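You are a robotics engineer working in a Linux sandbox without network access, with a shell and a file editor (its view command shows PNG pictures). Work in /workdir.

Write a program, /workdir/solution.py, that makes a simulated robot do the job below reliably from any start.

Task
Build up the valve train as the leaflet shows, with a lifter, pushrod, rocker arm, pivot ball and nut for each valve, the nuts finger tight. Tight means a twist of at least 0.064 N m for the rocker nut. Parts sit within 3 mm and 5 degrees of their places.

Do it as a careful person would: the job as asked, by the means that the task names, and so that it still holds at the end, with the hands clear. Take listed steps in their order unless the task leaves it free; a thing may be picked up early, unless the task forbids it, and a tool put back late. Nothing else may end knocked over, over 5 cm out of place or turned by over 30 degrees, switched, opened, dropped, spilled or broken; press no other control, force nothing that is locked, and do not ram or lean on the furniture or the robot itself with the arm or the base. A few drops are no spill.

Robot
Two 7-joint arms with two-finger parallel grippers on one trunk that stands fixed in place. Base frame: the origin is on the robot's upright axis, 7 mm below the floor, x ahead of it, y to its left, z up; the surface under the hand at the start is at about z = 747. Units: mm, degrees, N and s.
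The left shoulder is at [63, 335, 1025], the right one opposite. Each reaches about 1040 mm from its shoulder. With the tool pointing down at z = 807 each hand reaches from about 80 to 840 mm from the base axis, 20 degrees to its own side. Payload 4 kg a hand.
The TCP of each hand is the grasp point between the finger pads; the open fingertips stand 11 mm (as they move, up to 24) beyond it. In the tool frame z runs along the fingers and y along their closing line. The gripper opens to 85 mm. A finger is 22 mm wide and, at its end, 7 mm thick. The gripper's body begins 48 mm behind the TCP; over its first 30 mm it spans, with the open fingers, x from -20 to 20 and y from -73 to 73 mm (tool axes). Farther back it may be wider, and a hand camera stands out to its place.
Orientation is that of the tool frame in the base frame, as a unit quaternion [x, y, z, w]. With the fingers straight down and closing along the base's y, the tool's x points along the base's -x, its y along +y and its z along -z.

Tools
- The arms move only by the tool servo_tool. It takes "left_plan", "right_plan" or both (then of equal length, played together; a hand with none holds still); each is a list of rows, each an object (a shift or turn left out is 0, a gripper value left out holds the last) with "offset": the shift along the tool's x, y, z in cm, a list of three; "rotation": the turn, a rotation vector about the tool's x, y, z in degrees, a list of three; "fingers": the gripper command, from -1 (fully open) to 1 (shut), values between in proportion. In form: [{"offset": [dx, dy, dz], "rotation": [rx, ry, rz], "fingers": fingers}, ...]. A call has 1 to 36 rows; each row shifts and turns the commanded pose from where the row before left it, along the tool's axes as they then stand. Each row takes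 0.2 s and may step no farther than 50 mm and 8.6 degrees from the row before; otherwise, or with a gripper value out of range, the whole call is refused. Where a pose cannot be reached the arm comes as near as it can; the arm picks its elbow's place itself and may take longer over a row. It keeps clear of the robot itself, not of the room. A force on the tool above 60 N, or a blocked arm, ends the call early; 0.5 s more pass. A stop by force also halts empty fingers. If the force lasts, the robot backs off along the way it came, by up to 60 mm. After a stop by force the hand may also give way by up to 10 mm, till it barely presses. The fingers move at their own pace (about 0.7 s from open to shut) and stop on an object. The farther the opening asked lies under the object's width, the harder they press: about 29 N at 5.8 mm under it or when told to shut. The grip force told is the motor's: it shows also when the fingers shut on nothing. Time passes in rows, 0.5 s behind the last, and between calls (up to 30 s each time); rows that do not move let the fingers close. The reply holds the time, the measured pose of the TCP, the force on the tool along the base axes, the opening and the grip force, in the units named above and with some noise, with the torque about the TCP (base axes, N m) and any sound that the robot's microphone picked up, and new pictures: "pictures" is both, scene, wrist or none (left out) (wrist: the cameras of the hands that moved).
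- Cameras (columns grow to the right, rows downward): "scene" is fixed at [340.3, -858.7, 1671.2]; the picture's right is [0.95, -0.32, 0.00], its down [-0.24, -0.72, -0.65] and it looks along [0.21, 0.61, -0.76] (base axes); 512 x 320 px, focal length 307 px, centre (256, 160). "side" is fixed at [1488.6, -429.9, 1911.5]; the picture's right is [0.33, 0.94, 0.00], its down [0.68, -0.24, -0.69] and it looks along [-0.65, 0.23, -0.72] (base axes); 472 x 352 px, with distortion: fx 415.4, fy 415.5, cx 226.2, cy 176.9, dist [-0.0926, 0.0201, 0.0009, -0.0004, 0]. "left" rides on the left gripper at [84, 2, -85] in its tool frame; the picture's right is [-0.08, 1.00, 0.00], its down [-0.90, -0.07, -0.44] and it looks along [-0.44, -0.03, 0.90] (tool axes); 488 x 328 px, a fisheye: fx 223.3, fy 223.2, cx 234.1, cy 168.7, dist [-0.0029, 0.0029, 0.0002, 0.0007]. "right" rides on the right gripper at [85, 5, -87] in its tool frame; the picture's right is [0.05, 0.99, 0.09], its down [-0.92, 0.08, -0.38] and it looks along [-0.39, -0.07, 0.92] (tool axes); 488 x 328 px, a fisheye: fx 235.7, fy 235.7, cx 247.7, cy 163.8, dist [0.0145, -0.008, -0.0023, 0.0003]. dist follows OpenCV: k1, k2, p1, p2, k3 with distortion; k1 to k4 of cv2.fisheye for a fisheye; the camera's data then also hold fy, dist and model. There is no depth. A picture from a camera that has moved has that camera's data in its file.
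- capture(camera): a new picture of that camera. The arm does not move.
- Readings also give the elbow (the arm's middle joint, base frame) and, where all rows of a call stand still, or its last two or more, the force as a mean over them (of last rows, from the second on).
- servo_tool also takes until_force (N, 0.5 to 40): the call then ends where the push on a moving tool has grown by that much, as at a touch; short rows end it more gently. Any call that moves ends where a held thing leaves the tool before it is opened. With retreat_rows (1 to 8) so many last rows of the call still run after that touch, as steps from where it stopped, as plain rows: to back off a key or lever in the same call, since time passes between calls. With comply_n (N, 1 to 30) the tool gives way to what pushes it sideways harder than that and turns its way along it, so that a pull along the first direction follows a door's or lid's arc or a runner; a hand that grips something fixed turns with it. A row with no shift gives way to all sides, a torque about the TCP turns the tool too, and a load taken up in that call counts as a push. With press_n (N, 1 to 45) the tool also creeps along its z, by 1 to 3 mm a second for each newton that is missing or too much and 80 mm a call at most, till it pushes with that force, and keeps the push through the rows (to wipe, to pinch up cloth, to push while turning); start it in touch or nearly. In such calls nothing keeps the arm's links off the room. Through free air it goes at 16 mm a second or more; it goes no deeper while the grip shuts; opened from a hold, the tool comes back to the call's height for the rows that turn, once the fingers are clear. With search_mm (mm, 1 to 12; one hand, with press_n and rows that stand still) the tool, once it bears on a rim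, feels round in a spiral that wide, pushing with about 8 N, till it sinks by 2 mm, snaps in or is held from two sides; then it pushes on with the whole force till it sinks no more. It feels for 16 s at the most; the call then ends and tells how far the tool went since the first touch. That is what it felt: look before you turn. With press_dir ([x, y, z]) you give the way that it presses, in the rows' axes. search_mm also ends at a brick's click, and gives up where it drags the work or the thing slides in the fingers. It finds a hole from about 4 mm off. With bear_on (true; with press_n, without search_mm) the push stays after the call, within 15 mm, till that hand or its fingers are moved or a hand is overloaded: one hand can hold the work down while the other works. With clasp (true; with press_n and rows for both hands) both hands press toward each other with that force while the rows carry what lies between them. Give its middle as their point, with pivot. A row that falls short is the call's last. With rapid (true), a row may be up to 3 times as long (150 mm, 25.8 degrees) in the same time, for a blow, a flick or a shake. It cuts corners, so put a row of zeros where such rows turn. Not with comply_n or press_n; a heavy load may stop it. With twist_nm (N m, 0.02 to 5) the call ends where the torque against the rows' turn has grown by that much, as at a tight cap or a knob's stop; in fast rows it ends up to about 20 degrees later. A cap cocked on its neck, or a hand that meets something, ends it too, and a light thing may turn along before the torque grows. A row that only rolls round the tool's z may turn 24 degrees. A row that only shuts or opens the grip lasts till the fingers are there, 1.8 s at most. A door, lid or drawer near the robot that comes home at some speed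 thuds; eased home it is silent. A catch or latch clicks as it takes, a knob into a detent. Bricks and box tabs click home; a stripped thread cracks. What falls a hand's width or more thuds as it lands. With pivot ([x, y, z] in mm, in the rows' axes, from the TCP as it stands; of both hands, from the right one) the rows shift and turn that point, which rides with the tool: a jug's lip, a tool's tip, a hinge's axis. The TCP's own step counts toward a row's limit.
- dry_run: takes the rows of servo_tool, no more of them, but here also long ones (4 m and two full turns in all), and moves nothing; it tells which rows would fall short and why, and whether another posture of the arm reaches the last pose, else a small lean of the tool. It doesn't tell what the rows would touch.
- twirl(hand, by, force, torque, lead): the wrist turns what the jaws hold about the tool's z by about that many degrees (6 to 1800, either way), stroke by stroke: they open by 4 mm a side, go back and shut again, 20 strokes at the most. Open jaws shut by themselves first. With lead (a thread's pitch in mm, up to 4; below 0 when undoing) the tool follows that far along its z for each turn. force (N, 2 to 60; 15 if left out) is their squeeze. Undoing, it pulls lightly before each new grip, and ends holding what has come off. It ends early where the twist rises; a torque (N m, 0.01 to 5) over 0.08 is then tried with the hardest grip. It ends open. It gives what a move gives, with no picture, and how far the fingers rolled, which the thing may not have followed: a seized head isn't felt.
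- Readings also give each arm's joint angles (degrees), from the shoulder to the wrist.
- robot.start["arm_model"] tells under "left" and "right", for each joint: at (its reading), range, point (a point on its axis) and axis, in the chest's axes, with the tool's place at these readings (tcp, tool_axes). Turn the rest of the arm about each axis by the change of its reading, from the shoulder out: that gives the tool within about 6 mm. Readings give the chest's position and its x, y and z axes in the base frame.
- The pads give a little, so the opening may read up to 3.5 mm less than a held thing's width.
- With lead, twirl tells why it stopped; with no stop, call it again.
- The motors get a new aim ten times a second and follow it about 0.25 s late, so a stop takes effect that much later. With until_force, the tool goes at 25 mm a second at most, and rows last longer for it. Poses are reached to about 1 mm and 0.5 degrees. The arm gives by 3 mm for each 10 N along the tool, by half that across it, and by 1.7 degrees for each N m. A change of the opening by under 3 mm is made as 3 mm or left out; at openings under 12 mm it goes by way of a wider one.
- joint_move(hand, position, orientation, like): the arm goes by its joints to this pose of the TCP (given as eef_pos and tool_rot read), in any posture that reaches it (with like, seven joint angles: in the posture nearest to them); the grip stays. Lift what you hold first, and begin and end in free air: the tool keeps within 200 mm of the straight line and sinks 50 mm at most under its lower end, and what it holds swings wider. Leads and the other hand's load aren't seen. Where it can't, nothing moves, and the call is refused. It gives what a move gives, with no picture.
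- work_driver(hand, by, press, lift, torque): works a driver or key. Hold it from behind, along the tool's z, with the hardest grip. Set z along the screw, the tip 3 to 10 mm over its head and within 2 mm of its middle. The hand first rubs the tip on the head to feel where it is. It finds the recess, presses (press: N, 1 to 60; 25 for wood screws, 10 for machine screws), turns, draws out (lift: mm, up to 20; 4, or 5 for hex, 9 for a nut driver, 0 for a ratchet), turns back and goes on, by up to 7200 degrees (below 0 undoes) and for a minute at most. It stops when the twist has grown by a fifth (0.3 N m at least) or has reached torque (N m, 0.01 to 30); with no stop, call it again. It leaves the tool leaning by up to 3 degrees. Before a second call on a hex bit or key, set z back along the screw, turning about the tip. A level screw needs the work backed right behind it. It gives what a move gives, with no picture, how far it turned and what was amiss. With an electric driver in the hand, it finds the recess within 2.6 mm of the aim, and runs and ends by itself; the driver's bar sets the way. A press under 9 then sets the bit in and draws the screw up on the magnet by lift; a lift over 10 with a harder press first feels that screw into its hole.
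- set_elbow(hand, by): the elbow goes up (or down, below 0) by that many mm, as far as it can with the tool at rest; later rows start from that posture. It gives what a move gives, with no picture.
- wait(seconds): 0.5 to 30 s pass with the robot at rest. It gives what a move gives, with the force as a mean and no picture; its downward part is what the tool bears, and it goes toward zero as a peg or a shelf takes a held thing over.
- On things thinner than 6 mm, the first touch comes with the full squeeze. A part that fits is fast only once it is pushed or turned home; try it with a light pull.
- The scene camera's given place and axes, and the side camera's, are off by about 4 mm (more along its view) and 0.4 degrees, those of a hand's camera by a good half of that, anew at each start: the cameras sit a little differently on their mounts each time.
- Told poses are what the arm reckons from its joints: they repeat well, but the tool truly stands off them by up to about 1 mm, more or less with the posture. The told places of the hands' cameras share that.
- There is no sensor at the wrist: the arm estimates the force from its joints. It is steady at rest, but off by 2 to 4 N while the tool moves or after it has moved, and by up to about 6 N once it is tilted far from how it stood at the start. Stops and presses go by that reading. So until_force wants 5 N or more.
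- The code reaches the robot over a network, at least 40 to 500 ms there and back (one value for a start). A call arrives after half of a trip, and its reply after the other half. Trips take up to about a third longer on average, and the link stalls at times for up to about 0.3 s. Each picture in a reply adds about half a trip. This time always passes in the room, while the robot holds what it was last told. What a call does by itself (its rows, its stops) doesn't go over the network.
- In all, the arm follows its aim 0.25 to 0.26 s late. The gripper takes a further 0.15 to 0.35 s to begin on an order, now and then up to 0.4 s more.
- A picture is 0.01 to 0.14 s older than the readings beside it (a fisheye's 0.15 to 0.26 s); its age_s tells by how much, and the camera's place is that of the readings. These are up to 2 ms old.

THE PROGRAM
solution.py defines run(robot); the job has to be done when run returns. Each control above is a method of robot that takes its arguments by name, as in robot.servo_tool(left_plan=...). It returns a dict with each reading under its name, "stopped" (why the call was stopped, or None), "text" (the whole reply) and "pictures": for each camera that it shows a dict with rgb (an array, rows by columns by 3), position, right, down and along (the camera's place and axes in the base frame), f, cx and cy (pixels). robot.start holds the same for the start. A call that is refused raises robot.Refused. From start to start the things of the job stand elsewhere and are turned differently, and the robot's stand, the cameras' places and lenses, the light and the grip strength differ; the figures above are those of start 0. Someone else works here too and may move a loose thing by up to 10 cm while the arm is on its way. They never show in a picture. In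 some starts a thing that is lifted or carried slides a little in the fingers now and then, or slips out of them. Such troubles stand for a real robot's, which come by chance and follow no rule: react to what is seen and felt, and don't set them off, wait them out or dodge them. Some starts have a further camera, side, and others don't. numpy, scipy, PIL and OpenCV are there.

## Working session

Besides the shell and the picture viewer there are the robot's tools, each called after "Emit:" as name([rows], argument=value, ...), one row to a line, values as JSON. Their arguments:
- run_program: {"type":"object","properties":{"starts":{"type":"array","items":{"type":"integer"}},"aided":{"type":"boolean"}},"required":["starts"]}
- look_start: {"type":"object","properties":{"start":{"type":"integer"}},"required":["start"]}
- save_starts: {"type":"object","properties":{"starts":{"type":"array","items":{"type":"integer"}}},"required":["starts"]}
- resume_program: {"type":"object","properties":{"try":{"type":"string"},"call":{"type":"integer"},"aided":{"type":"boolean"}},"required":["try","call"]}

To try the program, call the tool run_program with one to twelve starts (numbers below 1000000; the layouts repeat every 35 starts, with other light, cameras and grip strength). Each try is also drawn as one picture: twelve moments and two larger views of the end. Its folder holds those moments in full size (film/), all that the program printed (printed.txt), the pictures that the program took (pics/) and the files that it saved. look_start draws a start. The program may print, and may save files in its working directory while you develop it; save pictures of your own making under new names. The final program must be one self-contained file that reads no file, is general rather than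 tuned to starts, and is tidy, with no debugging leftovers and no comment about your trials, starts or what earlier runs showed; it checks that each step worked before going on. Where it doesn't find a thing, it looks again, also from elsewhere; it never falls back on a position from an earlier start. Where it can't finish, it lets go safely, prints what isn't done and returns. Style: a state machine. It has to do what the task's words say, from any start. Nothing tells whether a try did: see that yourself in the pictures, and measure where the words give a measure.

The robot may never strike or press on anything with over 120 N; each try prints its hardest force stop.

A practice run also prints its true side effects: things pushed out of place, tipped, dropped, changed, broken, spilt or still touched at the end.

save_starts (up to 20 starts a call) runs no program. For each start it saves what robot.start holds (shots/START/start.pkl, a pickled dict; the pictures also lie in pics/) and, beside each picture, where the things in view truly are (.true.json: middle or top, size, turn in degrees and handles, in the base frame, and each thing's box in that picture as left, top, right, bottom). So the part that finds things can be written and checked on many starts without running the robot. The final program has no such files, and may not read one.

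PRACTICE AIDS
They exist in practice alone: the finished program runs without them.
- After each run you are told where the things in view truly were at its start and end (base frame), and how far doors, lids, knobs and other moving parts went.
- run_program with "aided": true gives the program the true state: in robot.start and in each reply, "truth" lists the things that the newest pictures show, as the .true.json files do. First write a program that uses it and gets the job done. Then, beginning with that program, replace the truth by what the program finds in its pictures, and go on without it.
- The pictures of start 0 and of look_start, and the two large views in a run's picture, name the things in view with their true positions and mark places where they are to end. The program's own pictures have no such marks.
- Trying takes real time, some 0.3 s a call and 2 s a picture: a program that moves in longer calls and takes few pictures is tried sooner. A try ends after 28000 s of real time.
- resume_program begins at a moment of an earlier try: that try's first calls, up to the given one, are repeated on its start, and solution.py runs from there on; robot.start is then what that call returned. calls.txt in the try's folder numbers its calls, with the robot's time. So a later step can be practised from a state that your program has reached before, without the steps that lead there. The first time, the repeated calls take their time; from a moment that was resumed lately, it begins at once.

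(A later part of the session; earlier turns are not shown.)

```bash
cd /workdir && ls && wc -l src/*.py && cat src/a_geometry.py src/b_shapes.py
```

```text
__pycache__
build.py
cache
calib.pkl
calib2.pkl
coarse.pkl
crop.py
devlog.py
devrun.py
dv.py
ed.py
k1.py
layouts.txt
lib.py
m1.py
m2.py
m3.py
m4.py
m5.py
m6.py
mont.py
ms.py
pics
runs
sh.py
shots
show.py
solution.py
src
start0
t1.py
t10.py
t11.py
t12.py
t13.py
t14.py
t15.py
t16.py
t17.py
t2.py
t3.py
t4.py
t5.py
t6.py
t7.py
t8.py
t9.py
up.py
v
xp.py
  194 src/a_geometry.py
  110 src/b_shapes.py
  267 src/c_vision.py
  198 src/d_arm.py
  133 src/e_ground.py
  124 src/f_parts.py
  176 src/g_finding.py
  135 src/h_bench.py
  176 src/i_planning.py
  248 src/j_steps.py
  165 src/k_job.py
 1926 total
"""Builds up a four-valve train: lifters, pushrods, rocker arms, pivot balls and nuts.

Units are mm and degrees. A pose is a 4 x 4 matrix in the robot's base frame; the pose of a
thing also carries the common scale of the engine and its parts, which the cameras measure.
"""
import contextlib
import enum
import functools
import heapq
import itertools
from dataclasses import dataclass, replace

import cv2
import numpy as np
from scipy import ndimage
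from scipy.spatial import ConvexHull
from scipy.spatial.transform import Rotation

# ---------------------------------------------------------------------------- geometry

X, Y, Z = np.eye(3)


def unit(v):
    return v / (np.linalg.norm(v, axis=-1, keepdims=True) + 1e-12)


def shift(*offset):
    pose = np.eye(4)
    pose[:3, 3] = np.ravel(offset)
    return pose


def turn(vector):
    """The pose that turns by a rotation vector."""
    pose = np.eye(4)
    pose[:3, :3] = cv2.Rodrigues(np.radians(np.asarray(vector, float)))[0]
    return pose


def scaled(scale):
    return np.diag([scale, scale, scale, 1.0])


def scale_of(pose):
    return np.linalg.norm(pose[:3, 0])


def rigid(pose):
    return pose @ scaled(1 / scale_of(pose))


def inverse(pose):
    return np.linalg.inv(pose)


def apply(pose, points):
    return np.asarray(points) @ pose[:3, :3].T + pose[:3, 3]


def turn_about(point, vector):
    return shift(point) @ turn(vector) @ shift(-np.asarray(point))


def frame(origin, y_axis, z_axis):
    """The pose with this z axis and, as nearly as possible, this y axis."""
    z_axis = unit(np.asarray(z_axis, float))
    x_axis = unit(np.cross(y_axis, z_axis))
    pose = shift(origin)
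    pose[:3, :3] = np.column_stack([x_axis, np.cross(z_axis, x_axis), z_axis])
    return pose


def rotation_between(a, b):
    """The rotation vector from pose a to pose b, in the axes of a."""
    return Rotation.from_matrix(rigid(a)[:3, :3].T @ rigid(b)[:3, :3]).as_rotvec(degrees=True)


def angle_between(a, b):
    return np.degrees(np.arccos(np.clip(unit(a) @ unit(b), -1, 1)))


def heading(vector):
    return np.degrees(np.arctan2(vector[1], vector[0]))


def bearing(degrees):
    return np.array([np.cos(np.radians(degrees)), np.sin(np.radians(degrees)), 0.0])


def spins(count):
    """So many turns about z, evenly spaced."""
    return np.array([turn(360 * i / count * Z) for i in range(count)])


def polygon(x, y, z, radius, corners):
    return np.array([(x, y, z) + radius * bearing(360 * i / corners) for i in range(corners)])


def box(xs, ys, zs):
    return np.array(list(itertools.product(xs, ys, zs)), float)


def grid(xs, ys):
    return np.stack(np.broadcast_arrays(xs[:, None], ys, 0.0), -1)


def post(x, y, radius, zs, corners=12):
    return np.vstack([polygon(x, y, z, radius, corners) for z in zs])


def slab(profile, ys):
    return np.array([(x, y, z) for x, z in profile for y in ys], float)


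def line(a, b, spacing, radius=0.0):
    """Edge samples (point, tangent, radius); with a radius, one outline of a cylinder."""
    a, b = np.array(a, float), np.array(b, float)
    count = max(1, round(np.linalg.norm(b - a) / spacing))
    return np.array([[*(a + (b - a) * (i + 0.5) / count), *unit(b - a), radius] for i in range(count)])


def chain(points, spacing, closed=False):
    points = list(points) + ([points[0]] if closed else [])
    return np.vstack([line(a, b, spacing) for a, b in zip(points, points[1:])])


def ring(x, y, z, radius, count):
    tangents = np.cross(Z, polygon(0, 0, 0, 1, count))
    return np.column_stack([polygon(x, y, z, radius, count), tangents, np.zeros(count)])


def flanks(x, y, radius, zs, spacing):
    return np.vstack([line((x, y, zs[0]), (x, y, zs[1]), spacing, r) for r in (radius, -radius)])


def rectangle(xs, ys, z, spacing):
    corners = [(xs[0], ys[0], z), (xs[1], ys[0], z), (xs[1], ys[1], z), (xs[0], ys[1], z)]
    return chain(corners, spacing, closed=True)


class Shape:
    """A union of convex solids. A camera sees its edges, and its rims where they bound its outline."""

    BEVELS = unit(np.delete(box((-1, 0, 1), (-1, 0, 1), (-1, 0, 1)), 13, axis=0))

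    def __init__(self, solids, edges=(), rims=()):
        faces = [np.unique(ConvexHull(solid).equations.round(5), axis=0) for solid in solids]
        bevels = [np.column_stack([self.BEVELS, -(solid @ self.BEVELS.T).max(0)]) for solid in solids]
        self.faces = np.float32(np.vstack(faces)), np.cumsum([0] + [len(planes) for planes in faces[:-1]])
        self.bevelled = [np.float32(np.vstack(pair)) for pair in zip(faces, bevels)]
        self.boxes = np.float32(bevels)[:, np.abs(self.BEVELS).max(1) > 0.99].swapaxes(0, 1).reshape(-1, 4)
        self.corners = np.vstack(solids)
        self.low, self.high = self.corners.min(0), self.corners.max(0)
        self.edges = np.vstack([np.zeros((0, 7)), *edges, *rims])
        self.is_rim = np.arange(len(self.edges)) >= sum(map(len, edges))

    @staticmethod
    def _heights(planes, points):
        return planes[:, :3] @ np.asarray(points, np.float32).T + planes[:, 3:]

    def distance(self, points, exact_within=np.inf):
        """A lower bound of each point's distance, negative inside."""
        bounds = self._heights(self.boxes, points).reshape(6, len(self.bevelled), len(points)).max(0)
        near = bounds < exact_within
        for i in np.flatnonzero(near.any(1)):
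            bounds[i, near[i]] = self._heights(self.bevelled[i], points[near[i]]).max(0)
        return bounds.min(0)

    def hides(self, points, eye, skin=0.35):
        """Whether the shape, less its skin, lies between each point and the eye."""
        planes, firsts = self.faces
        start = self._heights(planes, points) + skin
        rate = self._heights(planes, [eye]) + skin - start
        rate[np.abs(rate) < 1e-6] = 1e-6
        crossing = -start / rate
        enter = np.maximum.reduceat(np.where(rate < 0, crossing, 0), firsts)
        leave = np.minimum.reduceat(np.where(rate > 0, crossing, 1), firsts)
        return (enter < leave).any(0)

    def outline(self, eye):
        """The edge points that the eye sees, and their tangents."""
        points, tangents, radii = self.edges[:, :3], self.edges[:, 3:6], self.edges[:, 6:]
        points = points + radii * unit(np.cross(tangents, points - eye))
        seen = ~self.hides(points, eye)
        rims = points[seen & self.is_rim]
        here, behind = self.distance(np.vstack([rims, rims + 2 * unit(rims - eye)]), 1).reshape(2, -1)
        seen[seen & self.is_rim] = (here < 0.5) & (behind > np.minimum(here, 0) - 0.1)
        return points[seen], tangents[seen]


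def distance_from(shape, pose, points, exact_within=np.inf):
    scale = scale_of(pose)
    return scale * shape.distance(apply(inverse(pose), points), exact_within / scale)
# ---------------------------------------------------------------------------- the engine

# The engine's frame lies on the table midway between the studs; x runs from bores to valves.
VALVE_YS = (-81.5, -29.2, 29.2, 81.5)
BORE_X, BORE_TOP, STUD_TOP, SPRING_X, SPRING_TOP, GUIDE_TOP = -60.4, 61.0, 231.5, 36.5, 201.5, 176.8
PLATE = ((-94.8, 85.6), (-150.4, 150.4), (0, 8))
SHELF = ((-83.4, -17), (-112.5, 112.5), (8, 24))
BLOCK = ((-17.5, 67), (-112.5, 112.5), (8, 101))
HEAD = ((-18, 67.5), (-113, 113), (101, 161))
BOLTS = box((-78.2, 69), (-134, 134), (12,))


def engine_shape():
    solids = [box(*PLATE), box(*SHELF), box(*BLOCK), box(*HEAD), box((-66, -54), (-81, 81), (20, 50))]
    edges = [rectangle((-19, 68.2), (-114, 114), 101.2, 14)]
    for y in VALVE_YS:
        guide = [(-36, y - 14.3), (12.5, y - 14.3), (12.5, y + 14.3), (-36, y + 14.3)]
        solids += [post(BORE_X, y, 17.5, (20, BORE_TOP)), post(0, y, 13, (161, 174), 8),
                   box((-40, 12.5), (y - 14.3, y + 14.3), (174, GUIDE_TOP)),
                   post(0, y, 4.8, (GUIDE_TOP, STUD_TOP), 8), post(SPRING_X, y, 14.4, (161, SPRING_TOP))]
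        edges += [ring(BORE_X, y, BORE_TOP, 17.5, 16), ring(SPRING_X, y, SPRING_TOP, 14.4, 20),
                  flanks(0, y, 4.8, (192, 228), 6), chain([(*corner, GUIDE_TOP) for corner in guide], 8)]
    return Shape(solids, edges, [rectangle(*PLATE[:2], z, 10) for z in PLATE[2]])


def faces(xs, ys, zs, spacing):
    """Points spread over the top and the sides of a box."""
    limits = (xs, ys, zs)
    inner = [np.arange(a + (b - a) % spacing / 2, b, spacing) for a, b in limits]
    return np.vstack([box(*inner[:axis], limits[axis][axis == 2:], *inner[axis + 1:]) for axis in range(3)])


def engine_colours():
    """Points on the engine and on the wood about it, with their usual colours."""
    wood = box((-125, -105, 100, 125), range(-140, 141, 35), (0,))
    rims = np.vstack([polygon(SPRING_X, y, SPRING_TOP, 9, 4) for y in VALVE_YS])
    groups = [(faces(*PLATE, 22), (50, 48, 48)), (faces(*SHELF, 24), (125, 48, 22)),
              (faces(*BLOCK, 24), (135, 50, 20)), (faces(*HEAD, 22), (90, 84, 74)), (wood, (190, 140, 70)),
              (box((-24, -10, 4), VALVE_YS, (GUIDE_TOP,)), (35, 33, 33)), (rims, (160, 135, 65))]
    return np.vstack([p for p, _ in groups]), np.vstack([np.tile(c, (len(p), 1)) for p, c in groups])


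def tray_shape(length, fittings):
    """A tray with rows (x, radius, height) of rings, sleeves or pegs."""
    xs, ys = (-length / 2, length / 2), (-99.5, 99.5)
    posts = [post(x, y, radius, (TRAY_TOP, TRAY_TOP + height), 8)
             for x, radius, height in fittings for y in SLEEVES[:, 1]]
    return Shape([box(xs, ys, (0, TRAY_TOP)), *posts], rims=[rectangle(xs, ys, z, 10) for z in (0, TRAY_TOP)])


ENGINE = engine_shape()
ENGINE_BULK = Shape([box((-18, 68), (-113, 113), (0, 161)), box((-40, 50), (-96, 96), (161, 200)),
                     box((-78, -17), (-100, 100), (0, 58))])
TRAY_TOP = 10.0
SLEEVES = box((46,), (-76, -25.3, 25.3, 76), (TRAY_TOP,))
TRAYS = (tray_shape(150, [(-28, 15, 6), (46, 8, 35)]), tray_shape(219, [(57, 3, 5), (-17, 3, 5), (-68, 3, 5)]))

# ---------------------------------------------------------------------------- the gripper

OPEN = 85.0
PAD_LENGTH = 37.5


def tip_reach(gap):
    """How far the fingertips stand beyond the TCP at this opening."""
    return np.sqrt(57.5 ** 2 - (gap / 2 - 5.5) ** 2) - 33


def balls(radius, xs, ys, zs):
    return np.array([(*centre, radius) for centre in itertools.product(xs, ys, zs)], float)


def link(radius, xs, a, b, count):
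    return np.array([(x, *point, radius) for x in xs for point in np.linspace(a, b, count)])


@functools.lru_cache(maxsize=None)
def finger_links(gap):
    """The links of both fingers in the tool frame, each as balls (x, y, z, radius)."""
    y, z = gap / 2, tip_reach(gap)
    knuckle, heel = (y + 7.7, z - 44.5), (y + 25.7, z - 51)
    crank = (30.6, -83.5) + 31.7 * bearing(33 - np.degrees(np.arcsin((y - 5.5) / 57.5)))[:2]
    finger = [link(3.3, (-7.7, -2.6, 2.6, 7.7), (y + 3.3, z - 3.3), (y + 3.3, z - 35), 7),
              link(4.5, (-3.5, 3.5), (y + 7.5, z - 16), (y + 8.5, z - 36), 4),
              link(7, (-7, 7), knuckle, heel, 3), link(7, (-13, 0, 13), knuckle, (13.2, -77.5), 5),
              link(8, (-7, 7), heel, crank, 5)]
    return [part * (1, side, 1, 1) for part in finger for side in (1, -1)]


PALM = np.vstack([balls(10, (-10, 10), (-28, 0, 28), (-75,)), balls(14, (-22, 22), (-18, 0, 18), (-98,))])
WRIST = np.vstack([balls(47, (0,), (0,), range(-135, -330, -35)), balls(13, (-41,), (-10, 10), (-95, -115)),
                   balls(27, (81,), (0,), (-99,)), balls(25, (60,), (-28, 0, 28), (-150,))])


@functools.lru_cache(maxsize=None)
def hand_balls(gap):
    return np.vstack([*finger_links(gap), PALM, WRIST])


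def open_pads_shape():
    solids, edges = [], []
    for side in (1, -1):
        face, inner, outer = side * 42.5, side * 43.7, side * 49.1
        solids.append(box((-11, 11), (face, outer), (-26.5, 11)))
        edges += [chain([(11, inner, -26.5), (11, outer, -26.5), (11, outer, 7.5), (11, inner, 7.5)], 2, True),
                  line((-6, face, 10.8), (6, face, 10.8), 1.5), line((-10.7, face, -24), (-10.7, face, 5), 2)]
    return Shape(solids, edges)


OPEN_PADS = open_pads_shape()
```

```bash
cd /workdir && cat src/d_arm.py src/h_bench.py
```

```text
# ---------------------------------------------------------------------------- the arms

UPPER_ARM, FOREARM, HAND = 420.8, 314.3, 309.5
NEAREST, FARTHEST = 265.0, 728.0
ROWS_PER_CALL = 36


class Trouble(Exception):
    """A step did not go as planned."""


class Link:
    """The robot, with its newest readings."""

    def __init__(self, robot):
        self.robot = robot
        self.readings = dict(robot.start)

    def call(self, control, **arguments):
        try:
            reply = getattr(self.robot, control)(**arguments)
        except self.robot.Refused as refusal:
            raise Trouble(f"{control} was refused: {refusal}") from refusal
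        self.readings.update(reply)
        return reply


def glide(start, goal, step=45.0, turn_step=8.0):
    """Poses on the straight way from start to goal, both included."""
    way, rotation = goal[:3, 3] - start[:3, 3], rotation_between(start, goal)
    count = np.ceil(max(1, np.linalg.norm(way) / step, np.linalg.norm(rotation) / turn_step))
    share = np.linspace(0, 1, int(count) + 1)[:, None]
    poses = np.tile(start, (len(share), 1, 1))
    poses[:, :3, 3] += share * way
    poses[:, :3, :3] = start[:3, :3] @ Rotation.from_rotvec(share * rotation, degrees=True).as_matrix()
    return poses


class Arm:
    """One arm with its gripper and camera. Joint angles count the same way on both arms."""

    def __init__(self, link, side):
        self.link, self.side = link, side
        self.mount = Mount()
        self.held = None
        model = link.readings["arm_model"][side]
        self.shoulder = np.array([*model["point"][0][:2], 0]) + link.readings["chest position"]
        mirror = np.sign(np.dot(model["axis"][6], model["tool_axes"][2]))
        self.signs = np.array([-mirror, 1, mirror, 1, mirror, 1, mirror])
        self.first_view = View(link.readings["pictures"][side], self.mount, self.pose)
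        self.camera = inverse(self.pose) @ self.first_view.told

    def reading(self, name):
        return np.array(self.link.readings[f"{self.side}_{name}"], float)

    @property
    def pose(self):
        return shift(self.reading("eef_pos")) @ turn(Rotation.from_quat(self.reading("tool_rot")).as_rotvec(True))

    @property
    def gap(self):
        return float(self.reading("finger_gap"))

    @property
    def joints(self):
        return self.signs * self.reading("joint angles")

    @property
    def hand(self):
        """Balls that cover the hand and the part that it holds."""
        own = hand_balls(round(self.gap))
        return np.vstack([own, self.held.balls]) if self.held else own

    def postures(self, poses):
        """For each tool pose, with the elbow up: the elbow, the wrist and the joint angles."""
        poses = np.reshape(poses, (-1, 4, 4))
        wrist = poses[:, :3, 3] - HAND * poses[:, :3, 2]
        span = np.clip(np.linalg.norm(wrist - self.shoulder, axis=1, keepdims=True), NEAREST - 15, FARTHEST + 5)
        out = unit(wrist - self.shoulder)
        rise = np.arccos((UPPER_ARM ** 2 + span ** 2 - FOREARM ** 2) / (2 * UPPER_ARM * span))
        upper = np.cos(rise) * out + np.sin(rise) * unit(Z - out[:, 2:] * out)
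        along, across = unit(span * out - UPPER_ARM * upper), unit(np.cross(Z, out))
        bend = np.stack([np.cross(across, along), across, along], 1) @ poses[:, :3, :3]
        angles = (np.arctan2(out[:, 1], out[:, 0]), np.arccos(out[:, 2:]) - rise, np.zeros(len(poses)),
                  np.arccos((upper * along).sum(1)), np.arctan2(bend[:, 1, 2], bend[:, 0, 2]),
                  np.arccos(np.clip(bend[:, 2, 2], -1, 1)), np.arctan2(-bend[:, 2, 1], bend[:, 2, 0]))
        return self.shoulder + UPPER_ARM * upper, wrist, np.degrees(np.column_stack(angles))

    def tool_poses(self, joints):
        upper = Rotation.from_euler("ZYZ", joints[:, :3], degrees=True)
        fore = upper * Rotation.from_rotvec(joints[:, 3:4] * Y, degrees=True)
        hand = fore * Rotation.from_euler("ZYZ", joints[:, 4:] + 180 * Z, degrees=True)
        poses = np.tile(np.eye(4), (len(joints), 1, 1))
        poses[:, :3, :3] = hand.as_matrix()
        poses[:, :3, 3] = self.shoulder + upper.apply(UPPER_ARM * Z) + fore.apply(FOREARM * Z) + hand.apply(HAND * Z)
        return poses

    def strain(self, poses):
        """How near each pose brings the arm to a limit: 0 is at ease, over 1 is out of reach."""
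        _, wrist, joints = self.postures(poses)
        span, out = (np.linalg.norm((wrist - self.shoulder)[:, :axes], axis=1) for axes in (3, 2))
        swing, _, _, _, twist, bend, roll = np.abs(joints).T
        spare = [(FARTHEST - span) / 30, (span - NEAREST) / 50, (out - 130) / 100, (130 - swing) / 30,
                 (140 - twist) / 50, (bend - 10) / 12, (113 - bend) / 10, (165 - roll) / 30]
        return np.maximum(1 - np.min(spare, axis=0), 0)

    def can_glide(self, poses):
        strain, joints = self.strain(poses), self.postures(poses)[2]
        return strain.max() <= max(1.05, strain[0] + 0.05) and np.abs(np.diff(joints, axis=0)).max() < 90

    def sweep(self, start, goal):
        """The tool's poses while the joints go evenly from one set of angles to another."""
        count = np.abs((goal - start) / (1.2, 1.2, 2, 2, 3, 3, 6)).max()
        return self.tool_poses(np.linspace(start, goal, 2 * int(count / 2) + 3))

    def drawn_in(self, pose):
        """The pose, moved level toward the shoulder if it lies beyond reach."""
        out = pose[:3, 3] - HAND * pose[:3, 2] - self.shoulder
        excess = np.hypot(*out[:2]) - np.sqrt(max((FARTHEST - 3) ** 2 - out[2] ** 2, 0))
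        return shift(-max(excess, 0) * bearing(heading(out))) @ pose

    def detours(self, start, goal):
        """Poses within reach to either side of the middle of a swing."""
        way = self.sweep(*self.postures([start, goal])[2])
        aside = unit(np.cross(Z, goal[:3, 3] - start[:3, 3]))
        poses = np.array([shift(distance * aside) @ way[len(way) // 2] for distance in (90, -90, 200, -200)])
        return poses[self.strain(poses) < 0.95]

    def swing(self, goal, joints=None):
        """Goes to a pose by the joints, in stages where the way bulges; tells whether the robot found a way."""
        if self.miss(goal) < 5:
            return True
        joints = self.postures(goal)[2][0] if joints is None else joints
        way = self.sweep(self.joints, joints)
        bulge = way[:, :3, 3] - np.linspace(way[0, :3, 3], way[-1, :3, 3], len(way))
        if np.abs(bulge).max() > 120 or way[:, 2, 3].min() < way[[0, -1], 2, 3].min() - 30:
            return self.swing(way[len(way) // 2], (self.joints + joints) / 2) and self.swing(goal, joints)
        try:
            reply = self.link.call("joint_move", hand=self.side, position=goal[:3, 3].tolist(),
                                   orientation=Rotation.from_matrix(goal[:3, :3]).as_quat().tolist(),
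                                   like=(self.signs * joints).tolist())
        except Trouble:
            note("swing refused", self.pose[:3, 3], goal[:3, 3], self.joints, joints)  # dev
            return False
        self.check_arrival(goal, reply)
        return True

    def follow(self, poses, gap=None, rest=0, **options):
        """Moves through the poses, of which the first is the present one, then rests for some rows."""
        rows = [{"offset": list(a[:3, :3].T @ (b[:3, 3] - a[:3, 3]) / 10), "rotation": list(rotation_between(a, b))}
                for a, b in zip(poses, poses[1:])] + [{"offset": [0, 0, 0]} for _ in range(rest)]
        if gap is not None:
            rows[0]["fingers"] = 1 - 2 * gap / OPEN
        for first in range(0, len(rows), ROWS_PER_CALL):
            last = first + ROWS_PER_CALL >= len(rows)
            extras = {name: value for name, value in options.items() if last or name != "pictures"}
            reply = self.link.call("servo_tool", **{f"{self.side}_plan": rows[first:first + ROWS_PER_CALL]}, **extras)
            if reply["stopped"]:
                break
        return reply

    def move(self, *goals, step=25.0, **options):
        """Goes straight from pose to pose through free air."""
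        poses = [self.pose]
        for goal in goals:
            if not np.allclose(goal, poses[-1]):
                poses += list(glide(poses[-1], goal, step)[1:])
        if len(poses) > 1:
            self.check_arrival(goals[-1], self.follow(poses, **options))

    def settle(self, goal):
        """Closes in on a nearby pose."""
        for tolerance in 0.4, 1.0:
            if self.miss(goal) > tolerance:
                self.move(goal, step=10, rest=1)

    def feel(self, goal, step=1.0, force=5.0):
        """Moves slowly toward a pose, and tells whether a touch came first."""
        return bool(self.follow(glide(self.pose, goal, step, step), until_force=force)["stopped"])

    def open_to(self, gap):
        self.follow([], gap=gap, rest=2)

    def miss(self, goal):
        """How far the tool is from a pose, a degree counting as a millimetre."""
        return max(np.linalg.norm(goal[:3, 3] - self.pose[:3, 3]), np.linalg.norm(rotation_between(self.pose, goal)))

    def check_arrival(self, goal, reply):
        if reply["stopped"] or self.miss(goal) > 10:
            raise Trouble(f"the {self.side} hand fell short: {reply['stopped']}")

    def look(self):
        reply = self.follow([], rest=2, pictures="wrist")
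        if self.side not in reply["pictures"]:
            reply = self.link.call("capture", camera=self.side)
        view = View(reply["pictures"][self.side], self.mount, self.pose)
        mask_fingers(view, round(self.gap))
        return view
# ---------------------------------------------------------------------------- free room

TRAVEL_MARGIN = 16.0
UNSURVEYED = Shape([box((-2000, 2000), (-2000, 2000), (0, 260))])
TRUNK = Shape([box((-50, 170), (-460, 460), (650, 760)), post(0, 0, 45, (760, 2000)),
               post(60, 330, 60, (760, 1090)), post(60, -330, 60, (760, 1090))])


class Bench:
    """What is known of the work and of the things about it."""

    def __init__(self, engine):
        self.engine = engine
        self.table = None
        self.loose, self.hunches, self.fitted = [], [], {}

    @property
    def table_z(self):
        return self.engine[2, 3]

    def solids(self):
        fixtures = self.table.screens if self.table else [(UNSURVEYED, self.engine)]
        parts = [*self.loose, *self.fitted.values()]
        return fixtures + [(part.kind.shape, part.pose) for part in parts]

    def room(self, centres, radii):
        """The free room about each ball, exact up to the travel margin."""
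        room, reach = centres[:, 2] - self.table_z, radii + TRAVEL_MARGIN
        low, high = centres.min(0) - reach.max(), centres.max(0) + reach.max()
        for shape, pose in [(TRUNK, np.eye(4)), *self.solids()] + ([self.table.clutter] if self.table else []):
            corners = apply(pose, box(*zip(shape.low, shape.high)))
            if (corners.min(0) < high).all() and (corners.max(0) > low).all():
                near = np.maximum(corners.min(0) - centres, centres - corners.max(0)).max(1) < reach
                room[near] = np.minimum(room[near], distance_from(shape, pose, centres[near], reach[near]))
        return np.minimum(room - radii, TRAVEL_MARGIN)

    def clearance(self, arm, poses, hand):
        """For each tool pose, the least room left about the hand's balls and the forearm."""
        poses = np.reshape(poses, (-1, 4, 4))
        elbow, wrist, _ = arm.postures(poses)
        forearm = wrist[:, None] + np.linspace(0.15, 1, 6)[:, None] * (elbow - wrist)[:, None]
        centres = np.concatenate([hand[:, :3] @ poses[:, :3, :3].swapaxes(1, 2) + poses[:, None, :3, 3], forearm], 1)
        radii = np.tile(np.concatenate([hand[:, 3], np.full(6, 55.0)]), len(poses))
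        return self.room(centres.reshape(-1, 3), radii).reshape(len(poses), -1).min(1)

    def drop(self, tool, gap):
        """How far the fingertips stand above the ground."""
        tips = apply(tool, box((-11, 0, 11), (-gap / 2 - 6.5, -gap / 2, gap / 2, gap / 2 + 6.5), (tip_reach(gap),)))
        return (tips - self.table.ground(tips))[:, 2].min()

    def leaves(self, margin, arm, poses, hand, all_or_none=False):
        """Whether each tool pose leaves this margin; the bulky end of the hand is tried first."""
        free = np.ones(len(poses), bool)
        for piece in np.array_split(hand[::-1], min(1 + len(poses) // 12, 6)):
            if free.any() and (free.all() or not all_or_none):
                free[free] = self.clearance(arm, poses[free], piece) > margin
        return free

    def can_glide(self, arm, start, goal, hand, margin):
        poses = glide(start, goal, 10, 4)
        return arm.can_glide(poses) and self.clearance(arm, poses, hand).min() >= margin

    def climb(self, arm, pose, level, hand):
        """The corners of a free way from a tool pose to open air at a level; None if there is none."""
        outward = unit(self.engine[:3, 0]) * np.sign(apply(inverse(self.engine), pose[:3, 3])[0])
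        for porch in pose, pose @ shift(-40 * Z), pose @ shift(-90 * Z), shift(60 * outward) @ pose:
            top = arm.drawn_in(shift(0, 0, level - porch[2, 3]) @ porch) if level > porch[2, 3] else porch
            at_pose, at_porch, at_top = self.clearance(arm, [pose, porch, top], hand) - 1
            if (at_top >= TRAVEL_MARGIN - 2 and self.can_glide(arm, pose, porch, hand, min(at_pose, 4))
                    and self.can_glide(arm, porch, top, hand, min(at_porch, 8))):
                return [pose, porch, top]
        return None

    def can_swing(self, arm, joints, hand, margin):
        return all(self.leaves(margin, arm, arm.sweep(a, b), hand, all_or_none=True).all()
                   for a, b in zip(joints, joints[1:]))

    def route(self, arm, goal):
        """A low free way to a tool pose, as the poses on its way up, across and down; None if there is none."""
        start, hand = arm.pose, arm.hand
        margin = min(*self.clearance(arm, [start, goal], hand) - 1, 8)
        if arm.miss(goal) < 60 and self.can_glide(arm, start, goal, hand, margin):
            return [goal], [], []
        ends = []
        for level in np.arange(min(start[2, 3], goal[2, 3]), self.table_z + 600, 30):
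            up = self.climb(arm, start, level, hand)
            ends.append(up and (down := self.climb(arm, goal, level, hand)) and (up, down))
            ways = [(*pair, []) for pair in ends[-1:] if pair]
            ways += [(*pair, [via]) for pair in ends[-3:-2] if pair for via in arm.detours(pair[0][-1], pair[1][-1])]
            for up, down, vias in ways:
                if self.can_swing(arm, arm.postures([up[-1], *vias, down[-1]])[2], hand, TRAVEL_MARGIN - 3):
                    return up[1:], [*vias, down[-1]], down[-2::-1]
        return None

    def travel(self, arm, goals):
        """Takes the tool to the first of these poses that a free way leads to, and gives that pose."""
        for goal in itertools.islice(goals, 5):
            if way := self.route(arm, goal):
                up, across, down = way
                arm.move(*up)
                for pose in across:
                    plain = arm.postures([arm.pose, pose])[2]
                    if not (self.can_swing(arm, [arm.joints, plain[1]], arm.hand, 6) and arm.swing(pose)):
                        arm.move(*arm.sweep(*arm.postures([arm.pose, pose])[2])[2:-1:2], pose)
                arm.move(*down)
                return goal
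        raise Trouble(f"no free way for the {arm.side} hand")

    def vantages(self, arm, target, distance, sight, facing):
        """Tool poses from which the hand camera sees the target about along the line of sight, best first."""
        lens = inverse(arm.camera @ turn(8 * X))
        leans = [(0, 0), *itertools.product((10, 20, 30, 42), range(0, 360, 30))]
        poses, costs = [], []
        for (tilt, around), farther in itertools.product(leans, (0, 50, 110)):
            eye = frame(target, Y, sight) @ turn(tilt * bearing(around)) @ shift(0, 0, -distance - farther)
            aims = apply(inverse(self.engine), np.vstack([polygon(*target, 10, 4), eye[:3, 3]]))
            cameras = eye @ spins(18)
            poses.append(cameras @ lens)
            costs.append(tilt + 0.4 * farther + 100 * ENGINE_BULK.hides(aims[:-1], aims[-1]).mean()
                         - 18 * cameras[:, :3, 1] @ facing)
        poses, costs = np.concatenate(poses), np.concatenate(costs)
        strain = arm.strain(poses)
        costs += 8 * strain + 0.05 * np.abs(arm.postures(poses)[2][:, 6] - arm.joints[6])
        for i in np.argsort(costs):
            if strain[i] < 0.9 and self.clearance(arm, poses[i], arm.hand)[0] >= TRAVEL_MARGIN - 1:
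                yield poses[i]

    def look(self, arm):
        view = arm.look()
        view.screens = self.table.screens if self.table else []
        return view

    def look_at(self, arm, target, distance, sight=-Z, facing=0 * X):
        self.travel(arm, self.vantages(arm, target, distance, sight, facing))
        return self.look(arm)
```

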